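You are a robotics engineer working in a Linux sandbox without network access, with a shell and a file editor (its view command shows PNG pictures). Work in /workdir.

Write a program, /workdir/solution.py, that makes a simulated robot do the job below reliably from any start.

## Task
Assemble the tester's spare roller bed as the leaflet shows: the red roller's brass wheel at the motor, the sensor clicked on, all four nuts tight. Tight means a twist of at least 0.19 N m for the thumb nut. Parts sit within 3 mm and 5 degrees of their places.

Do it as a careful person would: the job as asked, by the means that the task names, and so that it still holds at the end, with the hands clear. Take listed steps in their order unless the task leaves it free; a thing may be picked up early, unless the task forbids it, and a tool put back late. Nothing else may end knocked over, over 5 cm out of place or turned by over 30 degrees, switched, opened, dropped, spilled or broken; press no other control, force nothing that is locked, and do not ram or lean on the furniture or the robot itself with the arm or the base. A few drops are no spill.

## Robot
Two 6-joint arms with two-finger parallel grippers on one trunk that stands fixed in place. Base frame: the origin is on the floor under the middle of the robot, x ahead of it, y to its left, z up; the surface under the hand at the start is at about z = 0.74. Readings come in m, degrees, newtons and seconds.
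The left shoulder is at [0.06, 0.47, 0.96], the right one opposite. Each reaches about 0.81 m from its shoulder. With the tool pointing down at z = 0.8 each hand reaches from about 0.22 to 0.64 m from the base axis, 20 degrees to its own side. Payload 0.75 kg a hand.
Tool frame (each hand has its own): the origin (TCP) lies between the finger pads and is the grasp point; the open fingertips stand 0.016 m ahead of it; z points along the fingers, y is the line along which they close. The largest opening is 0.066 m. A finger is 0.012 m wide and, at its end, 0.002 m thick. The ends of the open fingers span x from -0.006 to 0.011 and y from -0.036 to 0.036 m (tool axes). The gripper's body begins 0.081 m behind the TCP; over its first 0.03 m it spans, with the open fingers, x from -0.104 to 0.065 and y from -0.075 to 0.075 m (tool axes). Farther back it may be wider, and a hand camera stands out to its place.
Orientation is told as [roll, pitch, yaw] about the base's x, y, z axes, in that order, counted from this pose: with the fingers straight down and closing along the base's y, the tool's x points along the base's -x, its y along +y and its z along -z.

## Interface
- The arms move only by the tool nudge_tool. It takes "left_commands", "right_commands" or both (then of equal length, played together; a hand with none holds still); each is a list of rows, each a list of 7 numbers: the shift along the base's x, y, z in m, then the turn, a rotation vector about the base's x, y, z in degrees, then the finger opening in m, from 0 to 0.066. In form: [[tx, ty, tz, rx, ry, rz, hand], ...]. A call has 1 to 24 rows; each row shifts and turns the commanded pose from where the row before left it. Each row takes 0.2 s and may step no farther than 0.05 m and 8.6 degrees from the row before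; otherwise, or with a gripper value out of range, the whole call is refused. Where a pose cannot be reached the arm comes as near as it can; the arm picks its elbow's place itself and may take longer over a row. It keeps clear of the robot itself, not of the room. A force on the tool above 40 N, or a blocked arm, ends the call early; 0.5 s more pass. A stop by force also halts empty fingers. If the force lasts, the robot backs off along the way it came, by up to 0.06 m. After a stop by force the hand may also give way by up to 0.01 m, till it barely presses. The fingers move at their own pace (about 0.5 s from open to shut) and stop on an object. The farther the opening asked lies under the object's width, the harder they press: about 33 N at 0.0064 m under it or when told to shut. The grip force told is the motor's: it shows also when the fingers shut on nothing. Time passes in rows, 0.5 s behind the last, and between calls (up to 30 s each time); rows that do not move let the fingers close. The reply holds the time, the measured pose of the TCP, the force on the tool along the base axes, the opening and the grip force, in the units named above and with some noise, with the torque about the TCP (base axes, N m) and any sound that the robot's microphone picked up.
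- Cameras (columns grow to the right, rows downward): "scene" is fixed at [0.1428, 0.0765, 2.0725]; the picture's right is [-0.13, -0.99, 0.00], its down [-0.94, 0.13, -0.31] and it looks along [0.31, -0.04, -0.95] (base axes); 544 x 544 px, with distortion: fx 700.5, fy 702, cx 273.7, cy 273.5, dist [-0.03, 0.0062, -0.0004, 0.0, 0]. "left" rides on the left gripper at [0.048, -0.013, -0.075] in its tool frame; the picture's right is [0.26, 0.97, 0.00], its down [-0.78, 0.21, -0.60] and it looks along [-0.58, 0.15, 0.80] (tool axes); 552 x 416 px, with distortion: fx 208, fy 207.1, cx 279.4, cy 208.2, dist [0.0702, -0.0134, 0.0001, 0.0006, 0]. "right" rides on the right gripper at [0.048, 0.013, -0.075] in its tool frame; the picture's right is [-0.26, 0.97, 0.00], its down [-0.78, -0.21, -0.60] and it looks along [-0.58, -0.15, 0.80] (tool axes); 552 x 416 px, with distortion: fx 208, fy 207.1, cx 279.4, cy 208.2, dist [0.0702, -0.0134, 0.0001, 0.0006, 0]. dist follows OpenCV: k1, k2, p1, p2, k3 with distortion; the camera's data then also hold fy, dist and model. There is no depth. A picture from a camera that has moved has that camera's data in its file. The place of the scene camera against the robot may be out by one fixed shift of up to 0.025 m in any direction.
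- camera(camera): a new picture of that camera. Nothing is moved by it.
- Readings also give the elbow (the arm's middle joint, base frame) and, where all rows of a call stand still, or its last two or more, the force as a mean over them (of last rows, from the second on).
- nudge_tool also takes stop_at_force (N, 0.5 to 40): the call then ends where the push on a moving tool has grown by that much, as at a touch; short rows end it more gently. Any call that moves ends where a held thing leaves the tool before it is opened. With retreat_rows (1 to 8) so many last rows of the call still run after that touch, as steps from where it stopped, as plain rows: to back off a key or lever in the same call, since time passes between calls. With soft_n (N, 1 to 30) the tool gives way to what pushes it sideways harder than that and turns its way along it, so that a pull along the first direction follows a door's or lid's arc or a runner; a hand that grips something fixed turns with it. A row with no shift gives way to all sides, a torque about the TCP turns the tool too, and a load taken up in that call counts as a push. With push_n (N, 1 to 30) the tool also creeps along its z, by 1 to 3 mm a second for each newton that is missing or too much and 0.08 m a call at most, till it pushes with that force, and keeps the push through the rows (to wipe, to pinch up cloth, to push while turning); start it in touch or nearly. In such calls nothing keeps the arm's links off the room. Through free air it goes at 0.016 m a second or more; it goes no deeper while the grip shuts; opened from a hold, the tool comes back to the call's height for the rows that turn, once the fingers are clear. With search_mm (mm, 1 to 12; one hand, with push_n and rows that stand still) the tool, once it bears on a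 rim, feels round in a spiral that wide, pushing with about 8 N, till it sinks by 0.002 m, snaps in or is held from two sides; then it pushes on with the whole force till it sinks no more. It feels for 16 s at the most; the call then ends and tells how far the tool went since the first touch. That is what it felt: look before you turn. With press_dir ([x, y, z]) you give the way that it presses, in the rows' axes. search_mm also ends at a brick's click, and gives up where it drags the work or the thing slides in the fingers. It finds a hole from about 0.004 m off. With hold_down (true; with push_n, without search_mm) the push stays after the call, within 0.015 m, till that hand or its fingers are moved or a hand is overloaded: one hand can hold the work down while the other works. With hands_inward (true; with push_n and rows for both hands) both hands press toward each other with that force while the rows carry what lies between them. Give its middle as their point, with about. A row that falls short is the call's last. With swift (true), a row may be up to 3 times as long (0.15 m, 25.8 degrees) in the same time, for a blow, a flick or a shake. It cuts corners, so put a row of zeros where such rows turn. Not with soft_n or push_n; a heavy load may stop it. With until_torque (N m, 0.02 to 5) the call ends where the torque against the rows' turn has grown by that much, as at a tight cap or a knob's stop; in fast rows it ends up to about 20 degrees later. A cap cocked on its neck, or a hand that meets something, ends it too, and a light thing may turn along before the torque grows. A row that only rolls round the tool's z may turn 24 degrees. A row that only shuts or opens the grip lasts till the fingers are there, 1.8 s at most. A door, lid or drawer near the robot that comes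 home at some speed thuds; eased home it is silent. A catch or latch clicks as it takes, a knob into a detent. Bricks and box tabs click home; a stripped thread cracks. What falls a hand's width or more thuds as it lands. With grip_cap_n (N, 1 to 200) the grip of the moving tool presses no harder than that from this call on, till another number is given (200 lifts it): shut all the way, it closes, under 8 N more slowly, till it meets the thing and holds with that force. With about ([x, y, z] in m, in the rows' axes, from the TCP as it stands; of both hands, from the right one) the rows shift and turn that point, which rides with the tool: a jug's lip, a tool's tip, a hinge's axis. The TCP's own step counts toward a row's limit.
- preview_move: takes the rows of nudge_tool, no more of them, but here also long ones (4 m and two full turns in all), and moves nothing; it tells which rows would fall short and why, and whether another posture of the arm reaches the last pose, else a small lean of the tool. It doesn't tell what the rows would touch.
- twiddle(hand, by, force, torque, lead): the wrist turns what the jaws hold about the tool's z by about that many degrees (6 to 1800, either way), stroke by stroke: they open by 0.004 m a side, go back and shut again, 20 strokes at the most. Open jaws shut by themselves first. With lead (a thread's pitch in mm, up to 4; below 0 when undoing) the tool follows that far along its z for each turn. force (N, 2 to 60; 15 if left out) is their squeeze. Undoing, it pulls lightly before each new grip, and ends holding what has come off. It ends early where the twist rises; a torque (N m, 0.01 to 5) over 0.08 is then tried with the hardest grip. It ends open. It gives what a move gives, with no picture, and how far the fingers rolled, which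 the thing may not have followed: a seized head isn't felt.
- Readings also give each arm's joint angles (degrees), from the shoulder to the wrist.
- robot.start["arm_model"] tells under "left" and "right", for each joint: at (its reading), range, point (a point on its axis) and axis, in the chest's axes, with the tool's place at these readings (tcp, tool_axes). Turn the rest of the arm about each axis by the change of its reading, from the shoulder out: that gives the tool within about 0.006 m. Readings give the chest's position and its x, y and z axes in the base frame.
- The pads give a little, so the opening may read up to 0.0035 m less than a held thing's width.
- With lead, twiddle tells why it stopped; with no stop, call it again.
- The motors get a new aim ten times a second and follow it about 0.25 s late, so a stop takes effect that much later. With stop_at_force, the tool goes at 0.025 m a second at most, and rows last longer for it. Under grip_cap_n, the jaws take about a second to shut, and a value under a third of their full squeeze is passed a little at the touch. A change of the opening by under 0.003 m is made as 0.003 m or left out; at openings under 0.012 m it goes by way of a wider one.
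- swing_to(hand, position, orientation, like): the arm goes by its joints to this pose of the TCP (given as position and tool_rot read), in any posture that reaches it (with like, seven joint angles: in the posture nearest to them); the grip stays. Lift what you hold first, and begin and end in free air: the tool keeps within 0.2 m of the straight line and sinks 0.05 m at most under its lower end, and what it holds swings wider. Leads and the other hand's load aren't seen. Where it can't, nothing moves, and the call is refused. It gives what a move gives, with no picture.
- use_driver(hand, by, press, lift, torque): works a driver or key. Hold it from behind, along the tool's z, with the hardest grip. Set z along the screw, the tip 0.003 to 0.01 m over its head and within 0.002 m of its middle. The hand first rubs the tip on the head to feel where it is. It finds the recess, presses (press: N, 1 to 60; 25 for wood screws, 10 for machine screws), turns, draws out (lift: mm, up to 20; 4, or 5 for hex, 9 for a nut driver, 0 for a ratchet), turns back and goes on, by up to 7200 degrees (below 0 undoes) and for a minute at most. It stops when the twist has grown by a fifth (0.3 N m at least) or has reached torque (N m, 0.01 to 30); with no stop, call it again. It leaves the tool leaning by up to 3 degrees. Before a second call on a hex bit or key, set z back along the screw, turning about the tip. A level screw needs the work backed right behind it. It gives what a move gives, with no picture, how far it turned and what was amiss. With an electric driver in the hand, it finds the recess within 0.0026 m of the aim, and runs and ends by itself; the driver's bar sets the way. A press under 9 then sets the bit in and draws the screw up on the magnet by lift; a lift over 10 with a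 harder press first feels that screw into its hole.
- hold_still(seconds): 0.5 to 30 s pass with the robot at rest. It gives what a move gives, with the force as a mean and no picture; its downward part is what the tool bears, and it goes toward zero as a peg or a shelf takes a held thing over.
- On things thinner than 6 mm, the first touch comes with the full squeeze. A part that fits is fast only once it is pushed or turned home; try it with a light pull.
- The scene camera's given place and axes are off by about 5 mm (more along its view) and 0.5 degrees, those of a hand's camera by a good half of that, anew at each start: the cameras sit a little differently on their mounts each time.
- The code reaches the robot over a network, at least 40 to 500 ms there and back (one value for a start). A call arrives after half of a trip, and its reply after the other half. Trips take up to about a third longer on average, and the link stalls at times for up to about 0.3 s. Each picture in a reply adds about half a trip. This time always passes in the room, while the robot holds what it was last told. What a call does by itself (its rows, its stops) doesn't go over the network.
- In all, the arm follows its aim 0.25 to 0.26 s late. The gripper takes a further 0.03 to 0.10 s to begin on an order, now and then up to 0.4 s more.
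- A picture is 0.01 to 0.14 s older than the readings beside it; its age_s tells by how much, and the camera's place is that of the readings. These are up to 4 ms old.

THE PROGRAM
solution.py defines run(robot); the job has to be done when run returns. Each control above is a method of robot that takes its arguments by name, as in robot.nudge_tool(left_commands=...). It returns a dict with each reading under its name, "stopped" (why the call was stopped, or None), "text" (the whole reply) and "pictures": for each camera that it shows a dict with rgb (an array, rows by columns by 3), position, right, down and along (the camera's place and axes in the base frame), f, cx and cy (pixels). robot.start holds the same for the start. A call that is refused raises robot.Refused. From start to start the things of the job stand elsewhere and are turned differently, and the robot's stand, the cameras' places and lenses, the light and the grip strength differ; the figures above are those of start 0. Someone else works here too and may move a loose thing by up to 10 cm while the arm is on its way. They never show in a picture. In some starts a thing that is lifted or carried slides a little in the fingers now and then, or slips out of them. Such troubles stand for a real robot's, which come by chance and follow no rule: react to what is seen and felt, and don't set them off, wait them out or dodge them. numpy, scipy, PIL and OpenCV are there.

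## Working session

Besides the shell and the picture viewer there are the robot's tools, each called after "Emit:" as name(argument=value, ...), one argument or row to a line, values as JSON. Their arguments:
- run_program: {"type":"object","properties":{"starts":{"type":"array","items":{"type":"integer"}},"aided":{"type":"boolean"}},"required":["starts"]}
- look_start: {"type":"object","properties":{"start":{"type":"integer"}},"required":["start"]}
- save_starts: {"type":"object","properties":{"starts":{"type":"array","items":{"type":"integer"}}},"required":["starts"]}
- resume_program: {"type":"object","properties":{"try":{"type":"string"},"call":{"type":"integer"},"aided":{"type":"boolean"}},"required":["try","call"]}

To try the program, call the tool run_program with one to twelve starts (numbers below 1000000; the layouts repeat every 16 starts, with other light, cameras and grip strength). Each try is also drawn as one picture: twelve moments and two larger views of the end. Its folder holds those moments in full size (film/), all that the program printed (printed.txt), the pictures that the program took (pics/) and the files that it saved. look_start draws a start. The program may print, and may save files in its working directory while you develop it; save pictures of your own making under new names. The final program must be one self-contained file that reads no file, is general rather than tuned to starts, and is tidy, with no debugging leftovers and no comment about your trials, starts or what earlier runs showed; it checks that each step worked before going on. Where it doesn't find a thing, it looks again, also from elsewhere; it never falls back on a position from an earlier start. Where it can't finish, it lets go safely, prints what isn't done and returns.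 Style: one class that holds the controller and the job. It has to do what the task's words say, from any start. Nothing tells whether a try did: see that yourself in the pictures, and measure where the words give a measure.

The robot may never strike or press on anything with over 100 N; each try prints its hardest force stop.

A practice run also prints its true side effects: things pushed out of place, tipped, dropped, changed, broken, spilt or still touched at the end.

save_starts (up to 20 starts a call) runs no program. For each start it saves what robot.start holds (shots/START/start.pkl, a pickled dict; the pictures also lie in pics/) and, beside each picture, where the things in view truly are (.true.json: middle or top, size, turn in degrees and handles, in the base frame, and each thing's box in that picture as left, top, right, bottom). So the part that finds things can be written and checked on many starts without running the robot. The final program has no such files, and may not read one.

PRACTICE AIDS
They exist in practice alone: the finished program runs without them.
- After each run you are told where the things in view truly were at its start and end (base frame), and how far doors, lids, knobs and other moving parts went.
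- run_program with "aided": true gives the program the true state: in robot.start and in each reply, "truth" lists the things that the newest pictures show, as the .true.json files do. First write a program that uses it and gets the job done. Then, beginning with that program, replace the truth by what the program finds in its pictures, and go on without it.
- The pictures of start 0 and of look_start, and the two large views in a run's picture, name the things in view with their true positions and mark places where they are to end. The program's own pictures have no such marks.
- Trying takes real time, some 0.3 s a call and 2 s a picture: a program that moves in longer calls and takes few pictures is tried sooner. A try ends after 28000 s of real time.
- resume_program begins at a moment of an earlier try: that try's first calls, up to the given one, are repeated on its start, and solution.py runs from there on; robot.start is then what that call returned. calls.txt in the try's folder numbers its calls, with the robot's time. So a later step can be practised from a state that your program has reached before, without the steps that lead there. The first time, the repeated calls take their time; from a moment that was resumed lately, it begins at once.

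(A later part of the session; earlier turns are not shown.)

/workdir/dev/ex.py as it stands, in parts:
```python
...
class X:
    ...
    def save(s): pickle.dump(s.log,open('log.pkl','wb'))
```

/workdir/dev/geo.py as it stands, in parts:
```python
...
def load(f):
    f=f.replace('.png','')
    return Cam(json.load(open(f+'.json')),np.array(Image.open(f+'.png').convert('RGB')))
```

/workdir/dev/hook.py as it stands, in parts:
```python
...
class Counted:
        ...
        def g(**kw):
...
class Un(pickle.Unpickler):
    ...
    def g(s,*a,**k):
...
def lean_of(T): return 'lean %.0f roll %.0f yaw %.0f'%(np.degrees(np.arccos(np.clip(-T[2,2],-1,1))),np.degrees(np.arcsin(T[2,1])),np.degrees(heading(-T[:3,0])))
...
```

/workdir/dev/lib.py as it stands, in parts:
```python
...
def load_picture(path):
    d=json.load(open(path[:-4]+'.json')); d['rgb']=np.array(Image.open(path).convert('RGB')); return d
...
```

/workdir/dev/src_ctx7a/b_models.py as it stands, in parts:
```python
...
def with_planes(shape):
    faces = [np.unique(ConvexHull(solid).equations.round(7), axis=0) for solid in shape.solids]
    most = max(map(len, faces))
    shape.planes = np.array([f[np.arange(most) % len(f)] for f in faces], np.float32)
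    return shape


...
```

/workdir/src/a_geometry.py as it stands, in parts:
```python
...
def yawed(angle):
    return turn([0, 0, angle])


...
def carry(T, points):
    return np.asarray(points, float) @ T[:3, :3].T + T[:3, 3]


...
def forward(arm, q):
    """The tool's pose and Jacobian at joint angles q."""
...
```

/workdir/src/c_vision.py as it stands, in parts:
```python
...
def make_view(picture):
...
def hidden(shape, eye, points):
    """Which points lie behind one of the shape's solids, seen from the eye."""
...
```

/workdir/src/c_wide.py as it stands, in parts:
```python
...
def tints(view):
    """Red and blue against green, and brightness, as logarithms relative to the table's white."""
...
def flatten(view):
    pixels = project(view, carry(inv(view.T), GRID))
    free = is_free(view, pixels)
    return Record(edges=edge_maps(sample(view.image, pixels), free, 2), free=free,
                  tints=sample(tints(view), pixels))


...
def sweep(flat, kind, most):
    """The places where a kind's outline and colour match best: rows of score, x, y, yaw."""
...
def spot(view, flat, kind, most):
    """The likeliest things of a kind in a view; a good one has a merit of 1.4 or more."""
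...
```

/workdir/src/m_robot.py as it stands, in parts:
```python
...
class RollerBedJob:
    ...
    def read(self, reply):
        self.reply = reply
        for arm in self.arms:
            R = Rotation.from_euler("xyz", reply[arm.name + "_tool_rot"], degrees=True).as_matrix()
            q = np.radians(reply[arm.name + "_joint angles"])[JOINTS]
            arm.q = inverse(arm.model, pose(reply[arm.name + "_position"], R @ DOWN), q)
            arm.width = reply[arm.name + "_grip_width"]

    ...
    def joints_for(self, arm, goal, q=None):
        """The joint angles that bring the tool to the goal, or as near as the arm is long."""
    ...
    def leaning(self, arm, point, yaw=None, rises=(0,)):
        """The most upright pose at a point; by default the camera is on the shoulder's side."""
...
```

```bash
cd /workdir; ls runs/040_start71 runs/040_start71/pics | head -30; cat dev/sf.py; cd /tmp/w; cat > /workdir/dev/t55.py <<'E'
exec(open('/workdir/dev/hook.py').read())
for p in sorted(glob.glob('/workdir/runs/040_start71/pics/*scene.png'))[:4]:
    v=make_view(load_picture(p)); flat=flatten(v)
    print(p,sweep(flat,FRAME,3),[(round(f.merit,2),f.T[:2,3]) for f in spot(v,flat,FRAME,3)])
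    i=np.unravel_index(np.linalg.norm(GRID[...,:2]-(0.591,0.05),axis=2).argmin(),flat.free.shape)
    print(np.median(flat.tints[i[0]-40:i[0]+40,i[1]-40:i[1]+40].reshape(-1,3),0))
E
python3 /workdir/dev/t55.py
```

```text
runs/040_start71:
calls.pkl
calls.txt
ck_114.pkl
ck_137.pkl
ck_16.pkl
ck_160.pkl
ck_183.pkl
ck_209.pkl
ck_247.pkl
ck_267.pkl
ck_284.pkl
ck_303.pkl
ck_320.pkl
ck_339.pkl
ck_356.pkl
ck_366.pkl
ck_377.pkl
ck_396.pkl
ck_413.pkl
ck_43.pkl
ck_430.pkl
ck_447.pkl
ck_466.pkl
ck_483.pkl
ck_493.pkl
ck_504.pkl
ck_521.pkl
ck_68.pkl
ck_91.pkl
exec(open('/workdir/dev/lib.py').read())
# sf.py run:fit[+fit] ...   env B=x0,y0,x1,y1 crop (in picture px), Z zoom, C cols
ims=[]; z=float(os.environ.get('Z',2)); box=[int(x) for x in os.environ.get('B','0,0,552,544').split(',')]
run=None
for a in sys.argv[1:]:
    if ':' in a: run,a=a.split(':')
    items=[]; txt=''
    for k,i in enumerate(a.split('+')):
        v,shape,guess,doubt,others,fit=load_fit('/workdir/runs/'+run,i)
        if os.environ.get('G'): items.append((shape,guess,(0,200,255),others))
        items.append((shape,fit.T,[(255,0,0),(0,0,255)][k],others)); txt+=' %s %.2f %.0f'%(i,fit.score,fit.support)
    zz=int(np.ceil(z)); im=overlay(v,[] if os.environ.get('N') else items,zz,mask=not os.environ.get('N'))[box[1]*zz:box[3]*zz,box[0]*zz:box[2]*zz].copy()
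    if zz!=z: im=cv2.resize(im,None,fx=z/zz,fy=z/zz,interpolation=cv2.INTER_AREA)
    cv2.putText(im,run[4:]+txt,(4,16),0,.55,(255,0,255),2); ims.append(im)
sheet(ims,int(os.environ.get('C',3)))
/workdir/runs/040_start71/pics/000_scene.png [(np.float32(0.60093135), np.float64(0.5720000000000004), np.float64(0.09800000000000064), np.float64(1.3900387649519497)), (np.float32(0.41004038), np.float64(0.5300000000000004), np.float64(0.3700000000000009), np.float64(1.5927527515074424)), (np.float32(0.31068632), np.float64(0.5340000000000004), np.float64(-0.15399999999999958), np.float64(1.5348344696344445))] [(np.float64(1.0), array([0.55, 0.1 ])), (np.float64(0.74), array([0.55, 0.37])), (np.float64(0.59), array([ 0.55, -0.16]))]
[-0.39  0.08 -0.5 ]
/workdir/runs/040_start71/pics/008_scene.png [(np.float32(0.49875748), np.float64(0.5740000000000004), np.float64(0.09800000000000064), np.float64(1.3900387649519497)), (np.float32(0.39141425), np.float64(0.5320000000000004), np.float64(0.3700000000000009), np.float64(1.6506710333804402)), (np.float32(0.35223964), np.float64(0.29200000000000015), np.float64(0.13200000000000067), np.float64(0.028959140936498953))] [(np.float64(0.82), array([0.55, 0.1 ])), (np.float64(0.68), array([0.55, 0.37])), (np.float64(0.59), array([0.29, 0.15]))]
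[-0.01  0.01 -0.85]
/workdir/runs/040_start71/pics/024_scene.png [(np.float32(0.48376355), np.float64(0.5740000000000004), np.float64(0.09600000000000064), np.float64(1.3900387649519497)), (np.float32(0.39093366), np.float64(0.5320000000000004), np.float64(0.3700000000000009), np.float64(1.6506710333804402)), (np.float32(0.33549297), np.float64(0.27800000000000014), np.float64(0.1480000000000007), np.float64(1.5927527515074424))] [(np.float64(0.84), array([0.55, 0.1 ])), (np.float64(0.67), array([0.55, 0.37])), (np.float64(0.6), array([0.26, 0.15]))]
[-0.01  0.02 -0.76]
/workdir/runs/040_start71/pics/037_scene.png [(np.float32(0.48973763), np.float64(0.5720000000000004), np.float64(0.09800000000000064), np.float64(1.3900387649519497)), (np.float32(0.39405409), np.float64(0.5300000000000004), np.float64(0.3680000000000009), np.float64(1.5927527515074424)), (np.float32(0.3308927), np.float64(0.29800000000000015), np.float64(0.13200000000000067), np.float64(0.0))] [(np.float64(0.84), array([0.55, 0.1 ])), (np.float64(0.72), array([0.55, 0.37])), (np.float64(0.57), array([0.3 , 0.15]))]
[-0.02  0.03 -0.71]
```

```bash
cd /workdir; ls runs/040_start71/pics | head -24; head -20 runs/040_start71/calls.txt | cut -c1-150; python3 -c "
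from PIL import Image
import numpy as np
a=[np.array(Image.open('runs/040_start71/pics/%s_scene.png'%n).convert('RGB')) for n in ('000','008')]
Image.fromarray(np.hstack(a)).resize((1632,816)).save('pics/a.png')"
```

```text
000_left.json
000_left.png
000_right.json
000_right.png
000_scene.json
000_scene.png
002_left.json
002_left.png
004_right.json
004_right.png
008_scene.json
008_scene.png
011_right.json
011_right.png
013_right.json
013_right.png
016_right.json
016_right.png
018_right.json
018_right.png
024_scene.json
024_scene.png
027_right.json
027_right.png
1 1.3 s swing_to
2 1.4 s camera
3 2.6 s swing_to
4 2.8 s camera
5 6.5 s nudge_tool
6 9.9 s nudge_tool
7 10.0 s camera
8 15.2 s nudge_tool
9 15.3 s camera
10 19.1 s nudge_tool
11 19.2 s camera
12 22.9 s nudge_tool
13 22.9 s camera
14 27.8 s nudge_tool
15 27.9 s camera
16 33.6 s nudge_tool
17 34.5 s swing_to
18 35.2 s swing_to
19 35.5 s camera
20 40.7 s nudge_tool
```

View /workdir/pics/a.png

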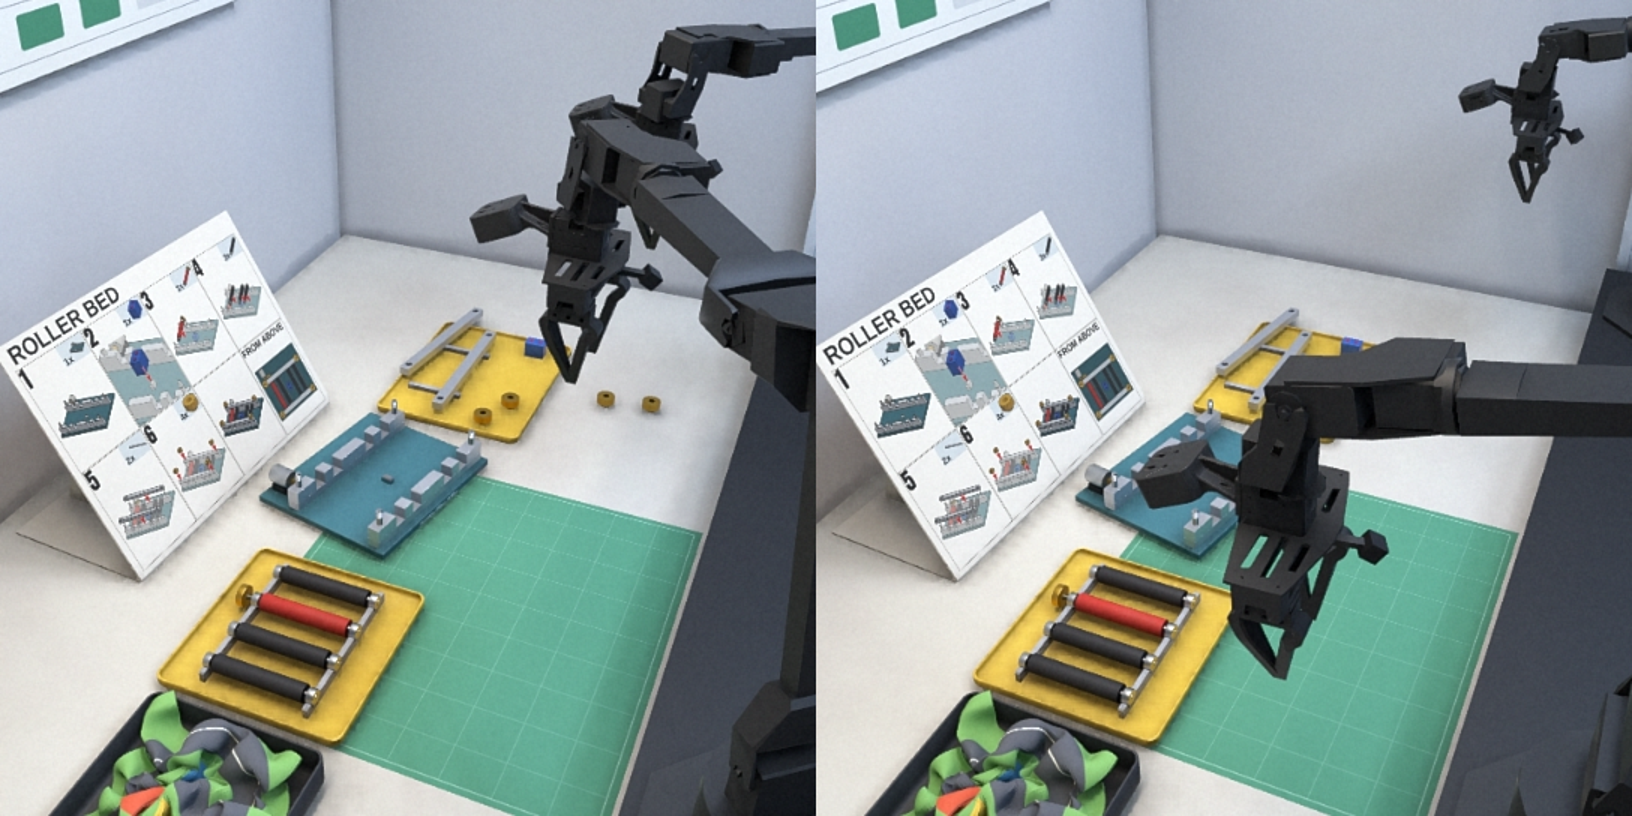

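```bash
cd /workdir; python3 - <<'E'
import json,glob,numpy as np
np.set_printoptions(precision=2,suppress=True)
r=[]
for p in glob.glob('shots/*/pics/*scene.json')+glob.glob('runs/040*/pics/000_scene.json'):
    d=json.load(open(p)); r.append((round(d['position'][1],2),p.split('/')[1],np.array(d['position']),np.array(d['along']),round(d['f'])))
for x in sorted(r,key=lambda x:x[0]): print(*x[1:])
E
```

```text
46 [ 0.06 -0.55  1.6 ] [ 0.44  0.46 -0.77] 511
040_start69 [ 0.07 -0.48  1.55] [ 0.43  0.49 -0.76] 543
29 [ 0.1  -0.47  1.67] [ 0.41  0.34 -0.85] 541
42 [ 0.12 -0.39  2.08] [ 0.32  0.17 -0.93] 700
9 [ 0.29 -0.36  1.7 ] [ 0.2   0.26 -0.94] 500
24 [ 0.16 -0.33  2.04] [ 0.3   0.2  -0.93] 700
040_start79 [ 0.28 -0.31  1.72] [ 0.21  0.28 -0.94] 530
34 [ 0.08 -0.3   2.04] [ 0.3   0.21 -0.93] 700
8 [ 0.35 -0.29  1.72] [ 0.22  0.25 -0.94] 522
5 [ 0.26 -0.27  1.73] [ 0.23  0.27 -0.93] 533
45 [ 0.15 -0.26  1.78] [ 0.33  0.15 -0.93] 529
25 [ 0.37 -0.24  1.74] [ 0.09  0.13 -0.99] 489
53 [ 0.3  -0.24  1.74] [ 0.2   0.23 -0.95] 549
23 [ 0.15 -0.23  2.1 ] [ 0.3   0.16 -0.94] 700
17 [ 0.25 -0.23  1.74] [ 0.21  0.23 -0.95] 507
18 [ 0.24 -0.23  1.73] [ 0.21  0.27 -0.94] 495
2 [ 0.22 -0.22  1.72] [ 0.26  0.23 -0.94] 525
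040_start74 [ 0.29 -0.22  1.79] [ 0.25  0.1  -0.96] 515
26 [ 0.31 -0.21  1.79] [ 0.21  0.08 -0.98] 510
30 [ 0.1  -0.21  2.12] [ 0.27  0.07 -0.96] 700
27 [ 0.1  -0.18  2.08] [ 0.25  0.1  -0.96] 700
38 [ 0.27 -0.13  1.75] [ 0.2   0.13 -0.97] 564
1 [ 0.29 -0.11  1.77] [ 0.13  0.11 -0.99] 488
040_start68 [ 0.28 -0.09  1.79] [ 0.19  0.11 -0.98] 497
47 [ 0.3  -0.08  1.76] [ 0.2   0.05 -0.98] 503
040_start67 [ 0.29 -0.08  1.74] [ 0.2   0.13 -0.97] 489
7 [ 0.3  -0.07  1.8 ] [ 0.22  0.11 -0.97] 459
16 [ 0.28 -0.02  1.75] [ 0.29  0.08 -0.95] 524
040_start78 [ 0.2  -0.    1.79] [ 0.29 -0.08 -0.95] 511
48 [0.29 0.04 1.75] [ 0.24 -0.   -0.97] 535
41 [0.31 0.06 1.71] [ 0.19 -0.25 -0.95] 538
12 [0.13 0.07 2.09] [ 0.28 -0.04 -0.96] 700
6 [0.17 0.08 1.73] [ 0.34 -0.03 -0.94] 517
0 [0.14 0.08 2.07] [ 0.31 -0.04 -0.95] 700
040_start65 [0.14 0.08 2.09] [ 0.29 -0.08 -0.95] 700
13 [0.26 0.09 1.82] [ 0.23 -0.12 -0.97] 516
36 [0.26 0.09 1.79] [ 0.24 -0.04 -0.97] 561
11 [0.16 0.1  1.73] [ 0.37 -0.13 -0.92] 524
14 [0.22 0.11 1.78] [ 0.25 -0.21 -0.95] 519
43 [0.22 0.11 1.75] [ 0.29 -0.16 -0.94] 519
21 [0.24 0.12 1.75] [ 0.27 -0.17 -0.95] 499
55 [0.23 0.13 1.77] [ 0.3  -0.07 -0.95] 554
10 [0.12 0.13 2.07] [ 0.33 -0.18 -0.92] 700
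040_start73 [0.3  0.13 1.69] [ 0.2  -0.31 -0.93] 525
40 [0.2  0.15 2.07] [ 0.25 -0.14 -0.96] 700
35 [0.34 0.16 1.74] [ 0.13 -0.14 -0.98] 514
19 [0.36 0.17 1.74] [ 0.11 -0.14 -0.98] 510
4 [0.3  0.17 1.79] [ 0.17 -0.17 -0.97] 522
54 [0.19 0.19 1.73] [ 0.3  -0.21 -0.93] 500
32 [0.31 0.19 1.74] [ 0.25 -0.15 -0.96] 563
040_start75 [0.18 0.19 1.72] [ 0.27 -0.23 -0.94] 523
33 [0.23 0.22 1.72] [ 0.21 -0.26 -0.94] 506
040_start77 [0.23 0.22 1.78] [ 0.24 -0.27 -0.93] 517
31 [0.18 0.23 2.05] [ 0.24 -0.22 -0.94] 688
44 [0.21 0.25 1.71] [ 0.28 -0.26 -0.92] 498
040_start76 [0.09 0.26 2.05] [ 0.34 -0.21 -0.92] 700
3 [0.23 0.28 2.05] [ 0.19 -0.21 -0.96] 700
49 [0.12 0.28 2.05] [ 0.25 -0.24 -0.94] 700
20 [0.25 0.29 1.74] [ 0.22 -0.29 -0.93] 522
39 [0.13 0.33 2.07] [ 0.29 -0.23 -0.93] 700
22 [0.08 0.35 2.03] [ 0.28 -0.28 -0.92] 700
28 [0.1  0.36 1.63] [ 0.42 -0.4  -0.82] 497
15 [0.29 0.41 1.6 ] [ 0.24 -0.48 -0.84] 505
50 [0.12 0.48 1.59] [ 0.36 -0.49 -0.8 ] 532
51 [0.43 0.62 1.48] [ 0.1  -0.66 -0.74] 542
52 [0.26 0.62 1.55] [ 0.3  -0.59 -0.75] 561
37 [0.22 0.7  1.33] [ 0.25 -0.79 -0.56] 577
040_start71 [0.12 1.02 1.54] [ 0.34 -0.76 -0.56] 700
```

```bash
cd /workdir; python3 -c "
from PIL import Image
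import numpy as np,glob
a=[np.array(Image.open(glob.glob(p)[0]).convert('RGB').resize((544,544))) for p in ('shots/46/pics/*scene.png','runs/040_start69/pics/008_scene.png','shots/29/pics/*scene.png','shots/37/pics/*scene.png','shots/51/pics/*scene.png','shots/25/pics/*scene.png')]
Image.fromarray(np.vstack([np.hstack(a[:3]),np.hstack(a[3:])])).save('pics/a.png')"
```

```text
(no output)
```

View /workdir/pics/a.png

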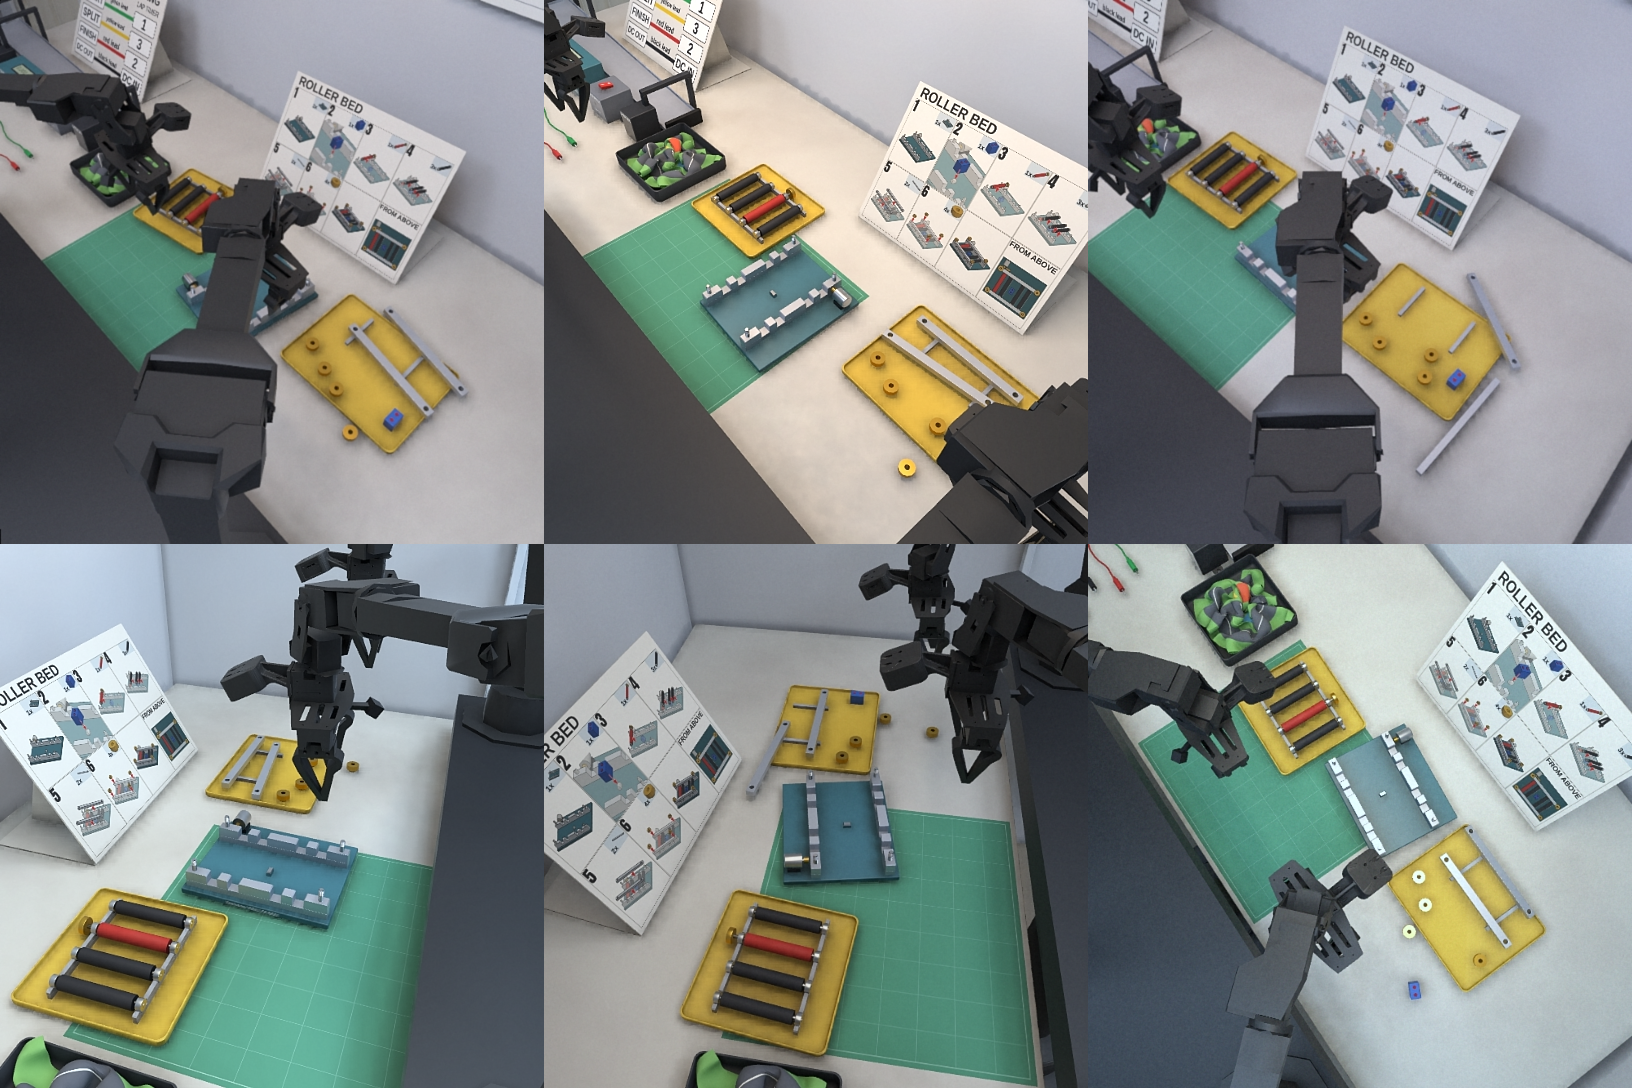

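```bash
cd /tmp/w; cat > /workdir/dev/t56.py <<'E'
exec(open('/workdir/dev/hook.py').read())
def ground(v,px):
    r=cv2.undistortPoints(np.array([[px]],float),np.array([[v.focus[0],0,v.centre[0]],[0,v.focus[1],v.centre[1]],[0,0,1]]),np.array(v.distortion,float))[0,0]
    d=v.T[:3,:3]@np.r_[r,1]; return v.T[:3,3]+d*(TABLE-v.T[2,3])/d[2]
v=make_view(load_picture('/workdir/runs/040_start71/pics/000_scene.png')); print(ground(v,(230,158)),ground(v,(467,198)))
v=make_view(load_picture(glob.glob('/workdir/shots/51/pics/*scene.png')[0])); print(v.rgb.shape,ground(v,(151,80)),ground(v,(400,95)))
v=make_view(load_picture(glob.glob('/workdir/shots/37/pics/*scene.png')[0])); print(v.rgb.shape,ground(v,(175,140)),ground(v,(450,170)))
class R: pass
R.start=pickle.load(open('/workdir/shots/0/start.pkl','rb')); j=RollerBedJob(R)
pts=np.array(list(product(np.arange(0.26,0.7,0.03),np.arange(-0.5,0.42,0.03),[TABLE])))
def bulk(arm,q):
    m=arm.model; tool=forward(m,q)[0]; cube=0.04*np.array(list(product((-1,1),repeat=3)))
    elbow=carry(forward(m,np.r_[q[:2],m.zero[2:]])[0]@inv(m.home),m.points[2]); wrist=carry(tool,(0,0,-0.2))
    hand=np.r_[GRIPPER_BODY,cube/2,cube+(0.07,0,-0.08)]
    return with_planes(Record(solids=[np.r_[cube+arm.shoulder,cube+elbow],np.r_[cube+elbow,cube+wrist],np.r_[cube+wrist,carry(tool,hand)]])),elbow
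print(bulk(j.left,j.left.q)[1],R.start['left_elbow'])
cams=sorted([(json.load(open(p))['position'],p.split('/')[3]) for p in glob.glob('/workdir/shots/*/pics/*scene.json')+glob.glob('/workdir/runs/040*/pics/000_scene.json')],key=lambda c:c[0][1])
for arm in j.arms:
    B=[]
    for z in (1.0,0.92):
      for b in (-0.5,0,0.4,0.8,1.2):
        try: g=j.leaning(arm,np.r_[(arm.shoulder+yawed(arm.side*b)@(0.24,0,0))[:2],z])
        except Setback: B.append(None); continue
        B.append(bulk(arm,j.joints_for(arm,g))[0]); print(z,b,g[:3,3],lean_of(g),np.degrees(j.joints_for(arm,g)))
    for c,n in cams:
        h=[-1 if b is None else 100*hidden(b,np.array(c),pts).mean() for b in B]
        if h[1]>3: print(arm.name,n,np.array(c),np.round(h))
E
python3 /workdir/dev/t56.py
```

```text
[ 0.94 -0.55  0.74] [ 0.3  -0.58  0.74]
(544, 544, 3) [ 0.95 -0.67  0.74] [ 0.29 -0.69  0.74]
(544, 544, 3) [ 0.94 -0.67  0.74] [ 0.2  -0.69  0.74]
[0.14 0.38 1.24] [0.136, 0.3751, 1.2411]
1.0 -0.5 [0.27 0.35 1.  ] lean 0 roll 0 yaw -29 [ 28.66 -21.32 123.13  -0.    78.23  -0.03]
1.0 0 [0.3  0.47 1.  ] lean 0 roll 0 yaw -0 [  0.01 -21.32 123.13  -0.    78.23  -0.03]
1.0 0.4 [0.28 0.56 1.  ] lean 0 roll 0 yaw 23 [-22.91 -21.32 123.13  -0.    78.23  -0.03]
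1.0 0.8 [0.23 0.64 1.  ] lean 0 roll 0 yaw 46 [-45.82 -21.32 123.13  -0.    78.23  -0.03]
1.0 1.2 [0.15 0.69 1.  ] lean 0 roll 0 yaw 69 [-68.74 -21.32 123.13  -0.    78.23  -0.03]
0.92 -0.5 [0.27 0.35 0.92] lean 0 roll 0 yaw -29 [ 28.66 -15.43 134.4   -0.    61.07  -0.03]
0.92 0 [0.3  0.47 0.92] lean 0 roll 0 yaw -0 [  0.01 -15.43 134.4   -0.    61.07  -0.03]
0.92 0.4 [0.28 0.56 0.92] lean 0 roll 0 yaw 23 [-22.91 -15.43 134.4   -0.    61.07  -0.03]
0.92 0.8 [0.23 0.64 0.92] lean 0 roll 0 yaw 46 [-45.82 -15.43 134.4   -0.    61.07  -0.03]
0.92 1.2 [0.15 0.69 0.92] lean 0 roll 0 yaw 69 [-68.74 -15.43 134.4   -0.    61.07  -0.03]
left 50 [0.12 0.48 1.59] [22.  8.  0.  0.  0. 14.  4.  0.  0.  0.]
left 52 [0.26 0.62 1.55] [22. 18.  4.  0.  0. 13. 11.  1.  0.  0.]
left 51 [0.43 0.62 1.48] [4. 6. 0. 0. 0. 5. 5. 0. 0. 0.]
left 37 [0.22 0.7  1.33] [ 54.  90. 100.  51.   0.  49.  81.  51.   8.   0.]
left 040_start71 [0.12 1.02 1.54] [46. 74. 77. 46.  8. 43. 57. 49. 23.  1.]
1.0 -0.5 [ 0.27 -0.36  1.  ] lean 0 roll 0 yaw 29 [ 28.64 -21.32 123.12   0.    78.24  -0.05]
1.0 0 [ 0.3  -0.47  1.  ] lean 0 roll 0 yaw -0 [ -0.   -21.32 123.12   0.    78.24  -0.05]
1.0 0.4 [ 0.28 -0.56  1.  ] lean 0 roll 0 yaw -23 [-22.92 -21.32 123.12   0.    78.24  -0.05]
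1.0 0.8 [ 0.23 -0.64  1.  ] lean 0 roll 0 yaw -46 [-45.84 -21.32 123.12   0.    78.24  -0.05]
1.0 1.2 [ 0.15 -0.69  1.  ] lean 0 roll 0 yaw -69 [-68.76 -21.32 123.12   0.    78.24  -0.05]
0.92 -0.5 [ 0.27 -0.36  0.92] lean 0 roll 0 yaw 29 [ 28.64 -15.42 134.39   0.    61.07  -0.05]
0.92 0 [ 0.3  -0.47  0.92] lean 0 roll 0 yaw -0 [ -0.   -15.42 134.39   0.    61.07  -0.05]
0.92 0.4 [ 0.28 -0.56  0.92] lean 0 roll 0 yaw -23 [-22.92 -15.42 134.39   0.    61.07  -0.05]
0.92 0.8 [ 0.23 -0.64  0.92] lean 0 roll 0 yaw -46 [-45.84 -15.42 134.39   0.    61.07  -0.05]
0.92 1.2 [ 0.15 -0.69  0.92] lean 0 roll 0 yaw -69 [-68.76 -15.42 134.39   0.    61.07  -0.05]
right 46 [ 0.06 -0.55  1.6 ] [32. 29. 15.  4.  0. 18. 20. 10.  3.  0.]
right 040_start69 [ 0.07 -0.48  1.55] [34. 19.  5.  1.  0. 21. 15.  4.  1.  0.]
right 29 [ 0.1  -0.47  1.67] [19. 16.  2.  0.  0. 12. 11.  2.  0.  0.]
right 42 [ 0.12 -0.39  2.08] [11.  7.  0.  0.  0.  8.  7.  0.  0.  0.]
right 9 [ 0.29 -0.36  1.7 ] [10.  5.  0.  0.  0.  8.  4.  0.  0.  0.]
right 24 [ 0.16 -0.33  2.04] [10.  5.  0.  0.  0.  9.  5.  0.  0.  0.]
right 040_start79 [ 0.28 -0.31  1.72] [10.  3.  0.  0.  0.  8.  4.  0.  0.  0.]
right 34 [ 0.08 -0.3   2.04] [13.  5.  0.  0.  0. 10.  5.  0.  0.  0.]
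right 45 [ 0.15 -0.26  1.78] [13.  3.  0.  0.  0. 11.  3.  0.  0.  0.]
right 23 [ 0.15 -0.23  2.1 ] [10.  3.  0.  0.  0.  9.  4.  0.  0.  0.]
right 30 [ 0.1  -0.21  2.12] [11.  3.  0.  0.  0.  9.  3.  0.  0.  0.]
```

```bash
cd /tmp/w; sed -i 's/for b in (-0.5,0,0.4,0.8,1.2)/for b in (-1.5,0,-1.3,-1.1)/; s/for z in (1.0,0.92)/for z in (1.0,0.93)/' /workdir/dev/t56.py; python3 /workdir/dev/t56.py | tail -34
```

```text
(544, 544, 3) [ 0.94 -0.67  0.74] [ 0.2  -0.69  0.74]
[0.14 0.38 1.24] [0.136, 0.3751, 1.2411]
1.0 -1.5 [0.08 0.23 1.  ] lean 0 roll 0 yaw -86 [ 85.96 -21.32 123.13  -0.    78.23  -0.03]
1.0 0 [0.3  0.47 1.  ] lean 0 roll 0 yaw -0 [  0.01 -21.32 123.13  -0.    78.23  -0.03]
1.0 -1.3 [0.12 0.24 1.  ] lean 0 roll 0 yaw -74 [ 74.5  -21.32 123.13  -0.    78.23  -0.03]
1.0 -1.1 [0.17 0.26 1.  ] lean 0 roll 0 yaw -63 [ 63.04 -21.32 123.13  -0.    78.23  -0.03]
0.93 -1.5 [0.08 0.23 0.93] lean 0 roll 0 yaw -86 [ 85.96 -16.46 133.18  -0.    63.33  -0.03]
0.93 0 [0.3  0.47 0.93] lean 0 roll 0 yaw -0 [  0.01 -16.46 133.18  -0.    63.33  -0.03]
0.93 -1.3 [0.12 0.24 0.93] lean 0 roll 0 yaw -74 [ 74.5  -16.46 133.18  -0.    63.33  -0.03]
0.93 -1.1 [0.17 0.26 0.93] lean 0 roll 0 yaw -63 [ 63.04 -16.46 133.18  -0.    63.33  -0.03]
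left 50 [0.12 0.48 1.59] [0. 8. 1. 9. 0. 5. 0. 5.]
left 52 [0.26 0.62 1.55] [ 0. 18.  0.  0.  0. 12.  0.  0.]
left 51 [0.43 0.62 1.48] [0. 6. 0. 0. 0. 6. 0. 0.]
left 37 [0.22 0.7  1.33] [ 0. 90.  0.  4.  0. 88.  0.  4.]
left 040_start71 [0.12 1.02 1.54] [ 0. 74.  1.  9.  0. 61.  1. 10.]
1.0 -1.5 [ 0.08 -0.23  1.  ] lean 0 roll 0 yaw 86 [ 85.94 -21.32 123.12   0.    78.24  -0.05]
1.0 0 [ 0.3  -0.47  1.  ] lean 0 roll 0 yaw -0 [ -0.   -21.32 123.12   0.    78.24  -0.05]
1.0 -1.3 [ 0.12 -0.24  1.  ] lean 0 roll 0 yaw 74 [ 74.48 -21.32 123.12   0.    78.24  -0.05]
1.0 -1.1 [ 0.17 -0.26  1.  ] lean 0 roll 0 yaw 63 [ 63.02 -21.32 123.12   0.    78.24  -0.05]
0.93 -1.5 [ 0.08 -0.23  0.93] lean 0 roll 0 yaw 86 [ 85.94 -16.46 133.17   0.    63.33  -0.05]
0.93 0 [ 0.3  -0.47  0.93] lean 0 roll 0 yaw -0 [ -0.   -16.46 133.17   0.    63.33  -0.05]
0.93 -1.3 [ 0.12 -0.24  0.93] lean 0 roll 0 yaw 74 [ 74.48 -16.46 133.17   0.    63.33  -0.05]
0.93 -1.1 [ 0.17 -0.26  0.93] lean 0 roll 0 yaw 63 [ 63.02 -16.46 133.17   0.    63.33  -0.05]
right 46 [ 0.06 -0.55  1.6 ] [ 0. 29.  6. 16.  0. 21.  2.  9.]
right 040_start69 [ 0.07 -0.48  1.55] [ 0. 19.  6. 17.  0. 16.  2.  9.]
right 29 [ 0.1  -0.47  1.67] [ 0. 16.  1.  8.  0. 11.  0.  4.]
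right 42 [ 0.12 -0.39  2.08] [0. 7. 0. 2. 0. 7. 0. 2.]
right 9 [ 0.29 -0.36  1.7 ] [0. 5. 0. 0. 0. 4. 0. 0.]
right 24 [ 0.16 -0.33  2.04] [0. 5. 0. 2. 0. 5. 0. 1.]
right 040_start79 [ 0.28 -0.31  1.72] [0. 3. 0. 0. 0. 4. 0. 0.]
right 34 [ 0.08 -0.3   2.04] [0. 5. 0. 4. 0. 5. 0. 2.]
right 45 [ 0.15 -0.26  1.78] [0. 3. 0. 3. 0. 3. 0. 2.]
right 23 [ 0.15 -0.23  2.1 ] [0. 3. 0. 2. 0. 5. 0. 1.]
right 30 [ 0.1  -0.21  2.12] [0. 3. 0. 3. 0. 3. 0. 2.]
```

```bash
cd /workdir; sed -n '/clamp bar \[ 0. 61/,$p' runs/040_start73/log.txt | grep -v "run_nut.*False\|   fit.*frame" | cut -c1-190 | head -130
```

```text
180 fit_part ==== clamp bar [ 0. 61.] t363
183    fit69 clamp bar score 0.75 sup 156 [ 6.39  0.8   3.53 -0.19 -0.55 -1.05]
183    fit70 clamp bar score 0.42 sup 87 [ 6.16  0.94  1.77 -0.49  1.08 -0.57]
183    fit71 clamp bar score 0.86 sup 130 [ 6.28 -0.74  0.93  0.02 -0.83 -1.1 ]
183    fit72 clamp bar score 0.60 sup 127 [ 6.24  4.71  6.31 -0.2   1.78 -1.99]
183   make_room -> False [ 589.05 -383.63  763.13]
184 pick right [ 589.05 -383.63  763.13] tilt 1 lean 1 roll -0 yaw 90
185    fit73 clamp bar score 0.76 sup 157 [ 0.1  -0.03 -0.07 -0.2   0.05 -0.  ]
187    fit74 clamp bar score 0.80 sup 118 [ 0.04  0.27 -0.18 -0.33  0.03 -0.03]
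192   pick -> 0.0154 [ 0.57  0.   -0.59  0.07 -0.09  0.05]
193    fit75 clamp bar score 0.67 sup 61 [-0.06 -0.2  -0.59  0.06  0.01  0.01]
195    fit76 clamp bar score 0.80 sup 75 [ 0.01 -0.1  -0.23  0.25  0.24 -0.15]
197    fit78 clamp bar score 0.83 sup 80 [ 0.02 -0.18 -0.37  0.19  0.16 -0.15]
199   lower -> True [ 0.19 -0.06 -2.47 -0.03  0.06 -0.05] lean 0 roll -0 yaw 89 [2.3, 3.1, -1.1]
200   lower -> True [ 0.15 -0.31 -0.38 -0.1   0.09 -0.11] lean 0 roll -0 yaw 89 [-1.1, -1.0, 1.9]
201    fit80 clamp bar score 0.72 sup 70 [-0.02 -0.18 -0.53  0.12 -0.13 -0.14]
201   looks_seated -> True
204 fit_part ==== clamp bar [  0. -61.] t414
206    fit82 clamp bar score 0.50 sup 105 [4.51 3.26 0.55 0.24 0.46 0.75]
206    fit83 clamp bar score 0.50 sup 107 [ 4.33 -3.06  4.39  0.29 -0.94  0.44]
206    fit84 clamp bar score 0.41 sup 85 [ 4.44 -0.26 -0.4  -0.33  0.01  0.73]
206    fit85 clamp bar score 0.73 sup 155 [ 4.36  2.37 -2.98 -0.36 -0.12  1.26]
206   make_room -> False [ 664.4  -365.61  758.73]
207 pick right [ 664.4  -365.61  758.73] tilt 13 lean 11 roll -11 yaw 90
208    fit86 clamp bar score 0.74 sup 156 [ 0.07 -0.18 -0.07 -0.31 -0.1   0.09]
210    fit87 clamp bar score 0.80 sup 120 [ 0.04 -0.38 -0.6  -0.18 -0.05 -0.04]
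215   pick -> 0.0154 [ 0.4  -0.98 -2.2  -0.01  0.02 -0.03]
215   free_place -> [ 0.29 -0.34  0.76] lean 24 roll -24 yaw -90
224   spot_parts -> scene cbar(279 -333 1.68) tnut(444 -358 1.78) tnut(502 -335 1.76) tnut(524 -283 1.71) tnut(528 -485 1.70)
226    fit88 clamp bar score 0.63 sup 133 [-8.77 -0.57 -9.2  -0.17 -0.52  0.6 ]
226    fit89 clamp bar score 0.51 sup 105 [ -6.32 -10.36   1.74   0.22  -0.17   2.41]
226    fit90 clamp bar score 0.81 sup 171 [ -9.03   0.91 -11.68   0.26  -1.17   0.53]
226    fit91 clamp bar score 0.70 sup 149 [-8.59  0.66 -5.27  0.09  2.57 -0.41]
226   make_room -> False [ 278.41 -338.78  750.4 ]
227 pick right [ 278.41 -338.78  750.4 ] tilt 1 lean 1 roll -0 yaw 90
228    fit92 clamp bar score 0.62 sup 132 [-0.18  0.08 -0.34 -0.12 -0.35  0.04]
230    fit93 clamp bar score 0.84 sup 125 [ 0.09 -0.1  -0.62 -0.45 -0.14  0.03]
233   pick -> 0.0154 [-0.11  0.   -0.03 -0.07  0.04  0.05]
234    fit94 clamp bar score 0.63 sup 60 [-0.01 -0.35  0.8   0.14  0.37 -0.02]
236    fit95 clamp bar score 0.79 sup 78 [ 0.12 -0.22  1.79  0.26  1.04 -0.1 ]
238    fit97 clamp bar score 0.82 sup 81 [ 0.12 -0.24  1.74  0.25  1.01 -0.1 ]
242   lower -> True [ 0.01 -0.28 -3.01 -0.    0.09  0.04] lean 1 roll -0 yaw 89 [-3.3, -3.7, -2.5]
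243   lower -> True [ 1.12  0.58 -2.62  0.1  -0.17  0.21] lean 1 roll -0 yaw 89 [2.0, 4.9, -0.7]
244    fit99 clamp bar score 0.74 sup 74 [ 0.04 -0.24  1.78  0.15  0.98 -0.16]
244   looks_seated -> True
247 fit_part ==== thumb nut [-98. -61.] t510
249    fit101 thumb nut score 0.76 sup 64 [-3.15 -0.93 -2.29 -0.26 -0.06 -0.  ]
249    fit102 thumb nut score 0.35 sup 36 [-2.49 -5.95  2.37  0.03  3.07  0.  ]
249    fit103 thumb nut score 0.34 sup 36 [ -4.6   -4.98  -0.7    0.07 -10.69   0.  ]
249    fit104 thumb nut score 0.29 sup 26 [-1.05 -1.11 -7.88 -0.05 -5.22 -0.  ]
249    fit105 thumb nut score 0.32 sup 29 [-0.11 -2.54  4.08  0.73 -9.01  0.  ]
249    fit106 thumb nut score 0.31 sup 32 [ 2.97 -0.48 -4.04  0.06 -4.85  0.  ]
249    fit107 thumb nut score 0.29 sup 29 [ 2.94 -1.05 -1.74 -0.04 -3.77 -0.  ]
249    fit108 thumb nut score 0.30 sup 28 [ 0.08 -1.04  1.64  0.34 -1.72  0.  ]
249    fit109 thumb nut score 0.28 sup 26 [-1.06 -3.46  0.64 -0.37 -5.66  0.  ]
249    fit110 thumb nut score 0.46 sup 51 [-3.08  1.18 -2.13 -0.36  0.06 -0.  ]
250 pick right [ 444.38 -359.27  754.71] tilt 0 lean 0 roll -0 yaw 20
251    fit111 thumb nut score 0.75 sup 63 [-0.17 -0.12 -0.39 -0.18 -0.09 -0.  ]
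253    fit112 thumb nut score 0.74 sup 62 [ 0.06 -0.1   0.63 -0.09 -0.08 -0.  ]
257   pick -> 0.0231 [-0.43  0.75  0.55  0.19  0.    0.11]
258    fit113 thumb nut score 0.68 sup 33 [-0.26  0.39  0.16  0.12  0.07  0.01]
260    fit114 thumb nut score 0.85 sup 43 [-0.26  0.34 -0.03  0.04  0.01  0.01]
262    fit116 thumb nut score 0.86 sup 43 [-0.31  0.41  0.12  0.1   0.04  0.01]
266   lower -> True [-0.14 -0.86  0.68  0.16  0.01  0.01] lean 0 roll -0 yaw 74 [-4.8, -8.8, 0.4]
268   holds_fast -> True
271 screw_down ==== t560
275    fit118 thumb nut score 0.82 sup 68 [-1.29  0.24  0.09 -0.01 -0.04 -0.  ]
284    fit119 thumb nut score 0.81 sup 67 [-1.29  0.79 -0.02 -0.03  0.01  0.  ]
291    fit120 thumb nut score 0.82 sup 68 [-1.25  0.53  0.17  0.01 -0.   -0.  ]
297    fit121 thumb nut score 0.81 sup 67 [-1.43  0.88  0.12  0.05 -0.02 -0.  ]
306    fit122 thumb nut score 0.80 sup 67 [-1.35  0.73  0.34  0.03 -0.02  0.  ]
316    fit123 thumb nut score 0.83 sup 69 [-1.5   0.75  0.3  -0.01  0.04  0.  ]
324    fit124 thumb nut score 0.85 sup 71 [-1.27  0.89  0.22 -0.01  0.02  0.  ]
334    fit125 thumb nut score 0.80 sup 67 [-1.29  0.75  0.35  0.04 -0.04 -0.  ]
340   run_nut -> left True 2127 0.0238 -0.03
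343    fit126 thumb nut score 0.81 sup 67 [-1.14  0.78  0.4   0.   -0.05  0.  ]
352   wring_nut -> 0.41 0.0233
354   screw_down -> turned 2127
354 fit_part ==== thumb nut [-98.  61.] t736
357    fit127 thumb nut score 0.59 sup 51 [-0.48  0.02  0.99 -0.26 -0.22 -0.  ]
357    fit128 thumb nut score 0.26 sup 27 [-3.46 -7.95 -1.17 -0.16 -6.57 -0.  ]
357    fit129 thumb nut score 0.25 sup 26 [-1.17 -1.96 -1.59 -0.23 -3.09 -0.  ]
357    fit130 thumb nut score 0.19 sup 18 [ 1.5   1.17 -0.35  0.17  2.23 -0.  ]
357    fit131 thumb nut score 0.27 sup 26 [ 3.38 -3.57  5.63  0.17  4.69 -0.  ]
357    fit132 thumb nut score 0.27 sup 26 [-0.15 -2.43  6.97 -0.16  0.23 -0.  ]
357    fit133 thumb nut score 0.24 sup 24 [ 1.33 -3.98  5.64 -0.06 -3.29 -0.  ]
357    fit134 thumb nut score 0.29 sup 27 [-3.12  0.18  7.62  0.35 -0.26 -0.  ]
357    fit135 thumb nut score 0.22 sup 20 [-4.5  -2.51 -2.66 -0.07 -8.4   0.  ]
357    fit136 thumb nut score 0.23 sup 26 [-2.64 -2.88  1.17 -0.13  0.1  -0.  ]
358 pick right [ 501.9  -334.47  757.99] tilt 0 lean 8 roll 0 yaw 20
359    fit137 thumb nut score 0.63 sup 53 [-0.    0.11  0.51 -0.28 -0.2  -0.  ]
361    fit138 thumb nut score 0.61 sup 52 [-0.1  -0.21  0.24 -0.36 -0.31 -0.  ]
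366   pick -> 0.0231 [ 0.38 -0.65  1.26 -0.12  0.05 -0.07]
367    fit139 thumb nut score 0.81 sup 40 [0.05 0.09 0.29 0.61 0.41 0.04]
369    fit140 thumb nut score 0.88 sup 44 [0.08 0.02 0.15 0.42 0.31 0.04]
371    fit142 thumb nut score 0.88 sup 44 [ 0.09 -0.02  0.09  0.33  0.25  0.04]
377   lower -> True [ 0.36  0.12 -0.1   0.25 -0.16 -0.07] lean 8 roll 0 yaw 59 [-1.3, -1.5, -2.6]
379   holds_fast -> True
382 screw_down ==== t800
388    fit144 thumb nut score 0.82 sup 68 [-0.67 -0.53 -0.18 -0.02 -0.05 -0.  ]
398    fit145 thumb nut score 0.81 sup 67 [-0.72 -0.39  0.01 -0.08  0.03 -0.  ]
406    fit146 thumb nut score 0.80 sup 67 [-0.55 -0.17  0.14 -0.    0.03 -0.  ]
414    fit147 thumb nut score 0.82 sup 68 [-0.65 -0.35  0.28 -0.01  0.05 -0.  ]
421    fit148 thumb nut score 0.82 sup 68 [-0.68 -0.15 -0.02 -0.05 -0.02  0.  ]
430    fit149 thumb nut score 0.87 sup 72 [-0.62 -0.11  0.03  0.   -0.03  0.  ]
436    fit150 thumb nut score 0.85 sup 70 [-0.73 -0.22 -0.16  0.02 -0.05 -0.  ]
444   run_nut -> left True 2019 0.0231 0.08
447    fit151 thumb nut score 0.84 sup 70 [-0.73 -0.27  0.09  0.05 -0.03  0.  ]
453   wring_nut -> 0.43 0.0233
455   screw_down -> turned 2019
455 fit_part ==== thumb nut [ 98. -61.] t954
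459    fit152 thumb nut score 0.66 sup 56 [-1.36 -0.75  2.57 -0.1   0.03 -0.  ]
459    fit153 thumb nut score 0.27 sup 28 [-1.98  2.46 -1.35  0.3  -8.33  0.  ]
459    fit154 thumb nut score 0.18 sup 16 [ 5.71 -2.09 -3.43 -0.03  9.65  0.  ]
459    fit155 thumb nut score 0.29 sup 29 [-1.65  1.92 -6.03  0.02 -2.01  0.  ]
459    fit156 thumb nut score 0.28 sup 29 [-0.09 -0.66 -3.34  0.04 -5.85  0.  ]
459    fit157 thumb nut score 0.27 sup 26 [-1.11 -0.29  6.35 -0.    1.92  0.  ]
459    fit158 thumb nut score 0.27 sup 16 [-3.05  0.29  6.61  0.12 -8.4   0.  ]
459    fit159 thumb nut score 0.24 sup 25 [ 1.67  0.12 -0.72 -0.03  1.87  0.  ]
459    fit160 thumb nut score 0.23 sup 24 [-0.15  2.64 -0.27  0.22  5.41 -0.  ]
459    fit161 thumb nut score 0.24 sup 26 [ 1.68  0.38  0.87 -0.07 -0.07 -0.  ]
460 pick right [ 523.55 -282.06  759.57] tilt 0 lean 0 roll 0 yaw 29
461    fit162 thumb nut score 0.68 sup 58 [-0.05  0.24  0.28 -0.17 -0.05 -0.  ]
463    fit163 thumb nut score 0.62 sup 53 [-0.09  0.08 -0.4  -0.1   0.08 -0.  ]
466   pick -> 0.0231 [ 0.16  0.28  0.3  -0.12  0.23  0.05]
467    fit164 thumb nut score 0.80 sup 40 [-0.6  -1.17 -0.12  0.58 -0.31 -0.  ]
469    fit165 thumb nut score 0.82 sup 41 [-0.4  -0.92  0.45  0.08 -0.03 -0.01]
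471    fit167 thumb nut score 0.76 sup 38 [-0.48 -1.01  0.25  0.27 -0.12 -0.  ]
473   lower -> True [ 0.24 -0.51  0.11 -0.01  0.05  0.1 ] lean 0 roll 0 yaw 59 [0.8, 0.3, 4.7]
475   holds_fast -> True
```

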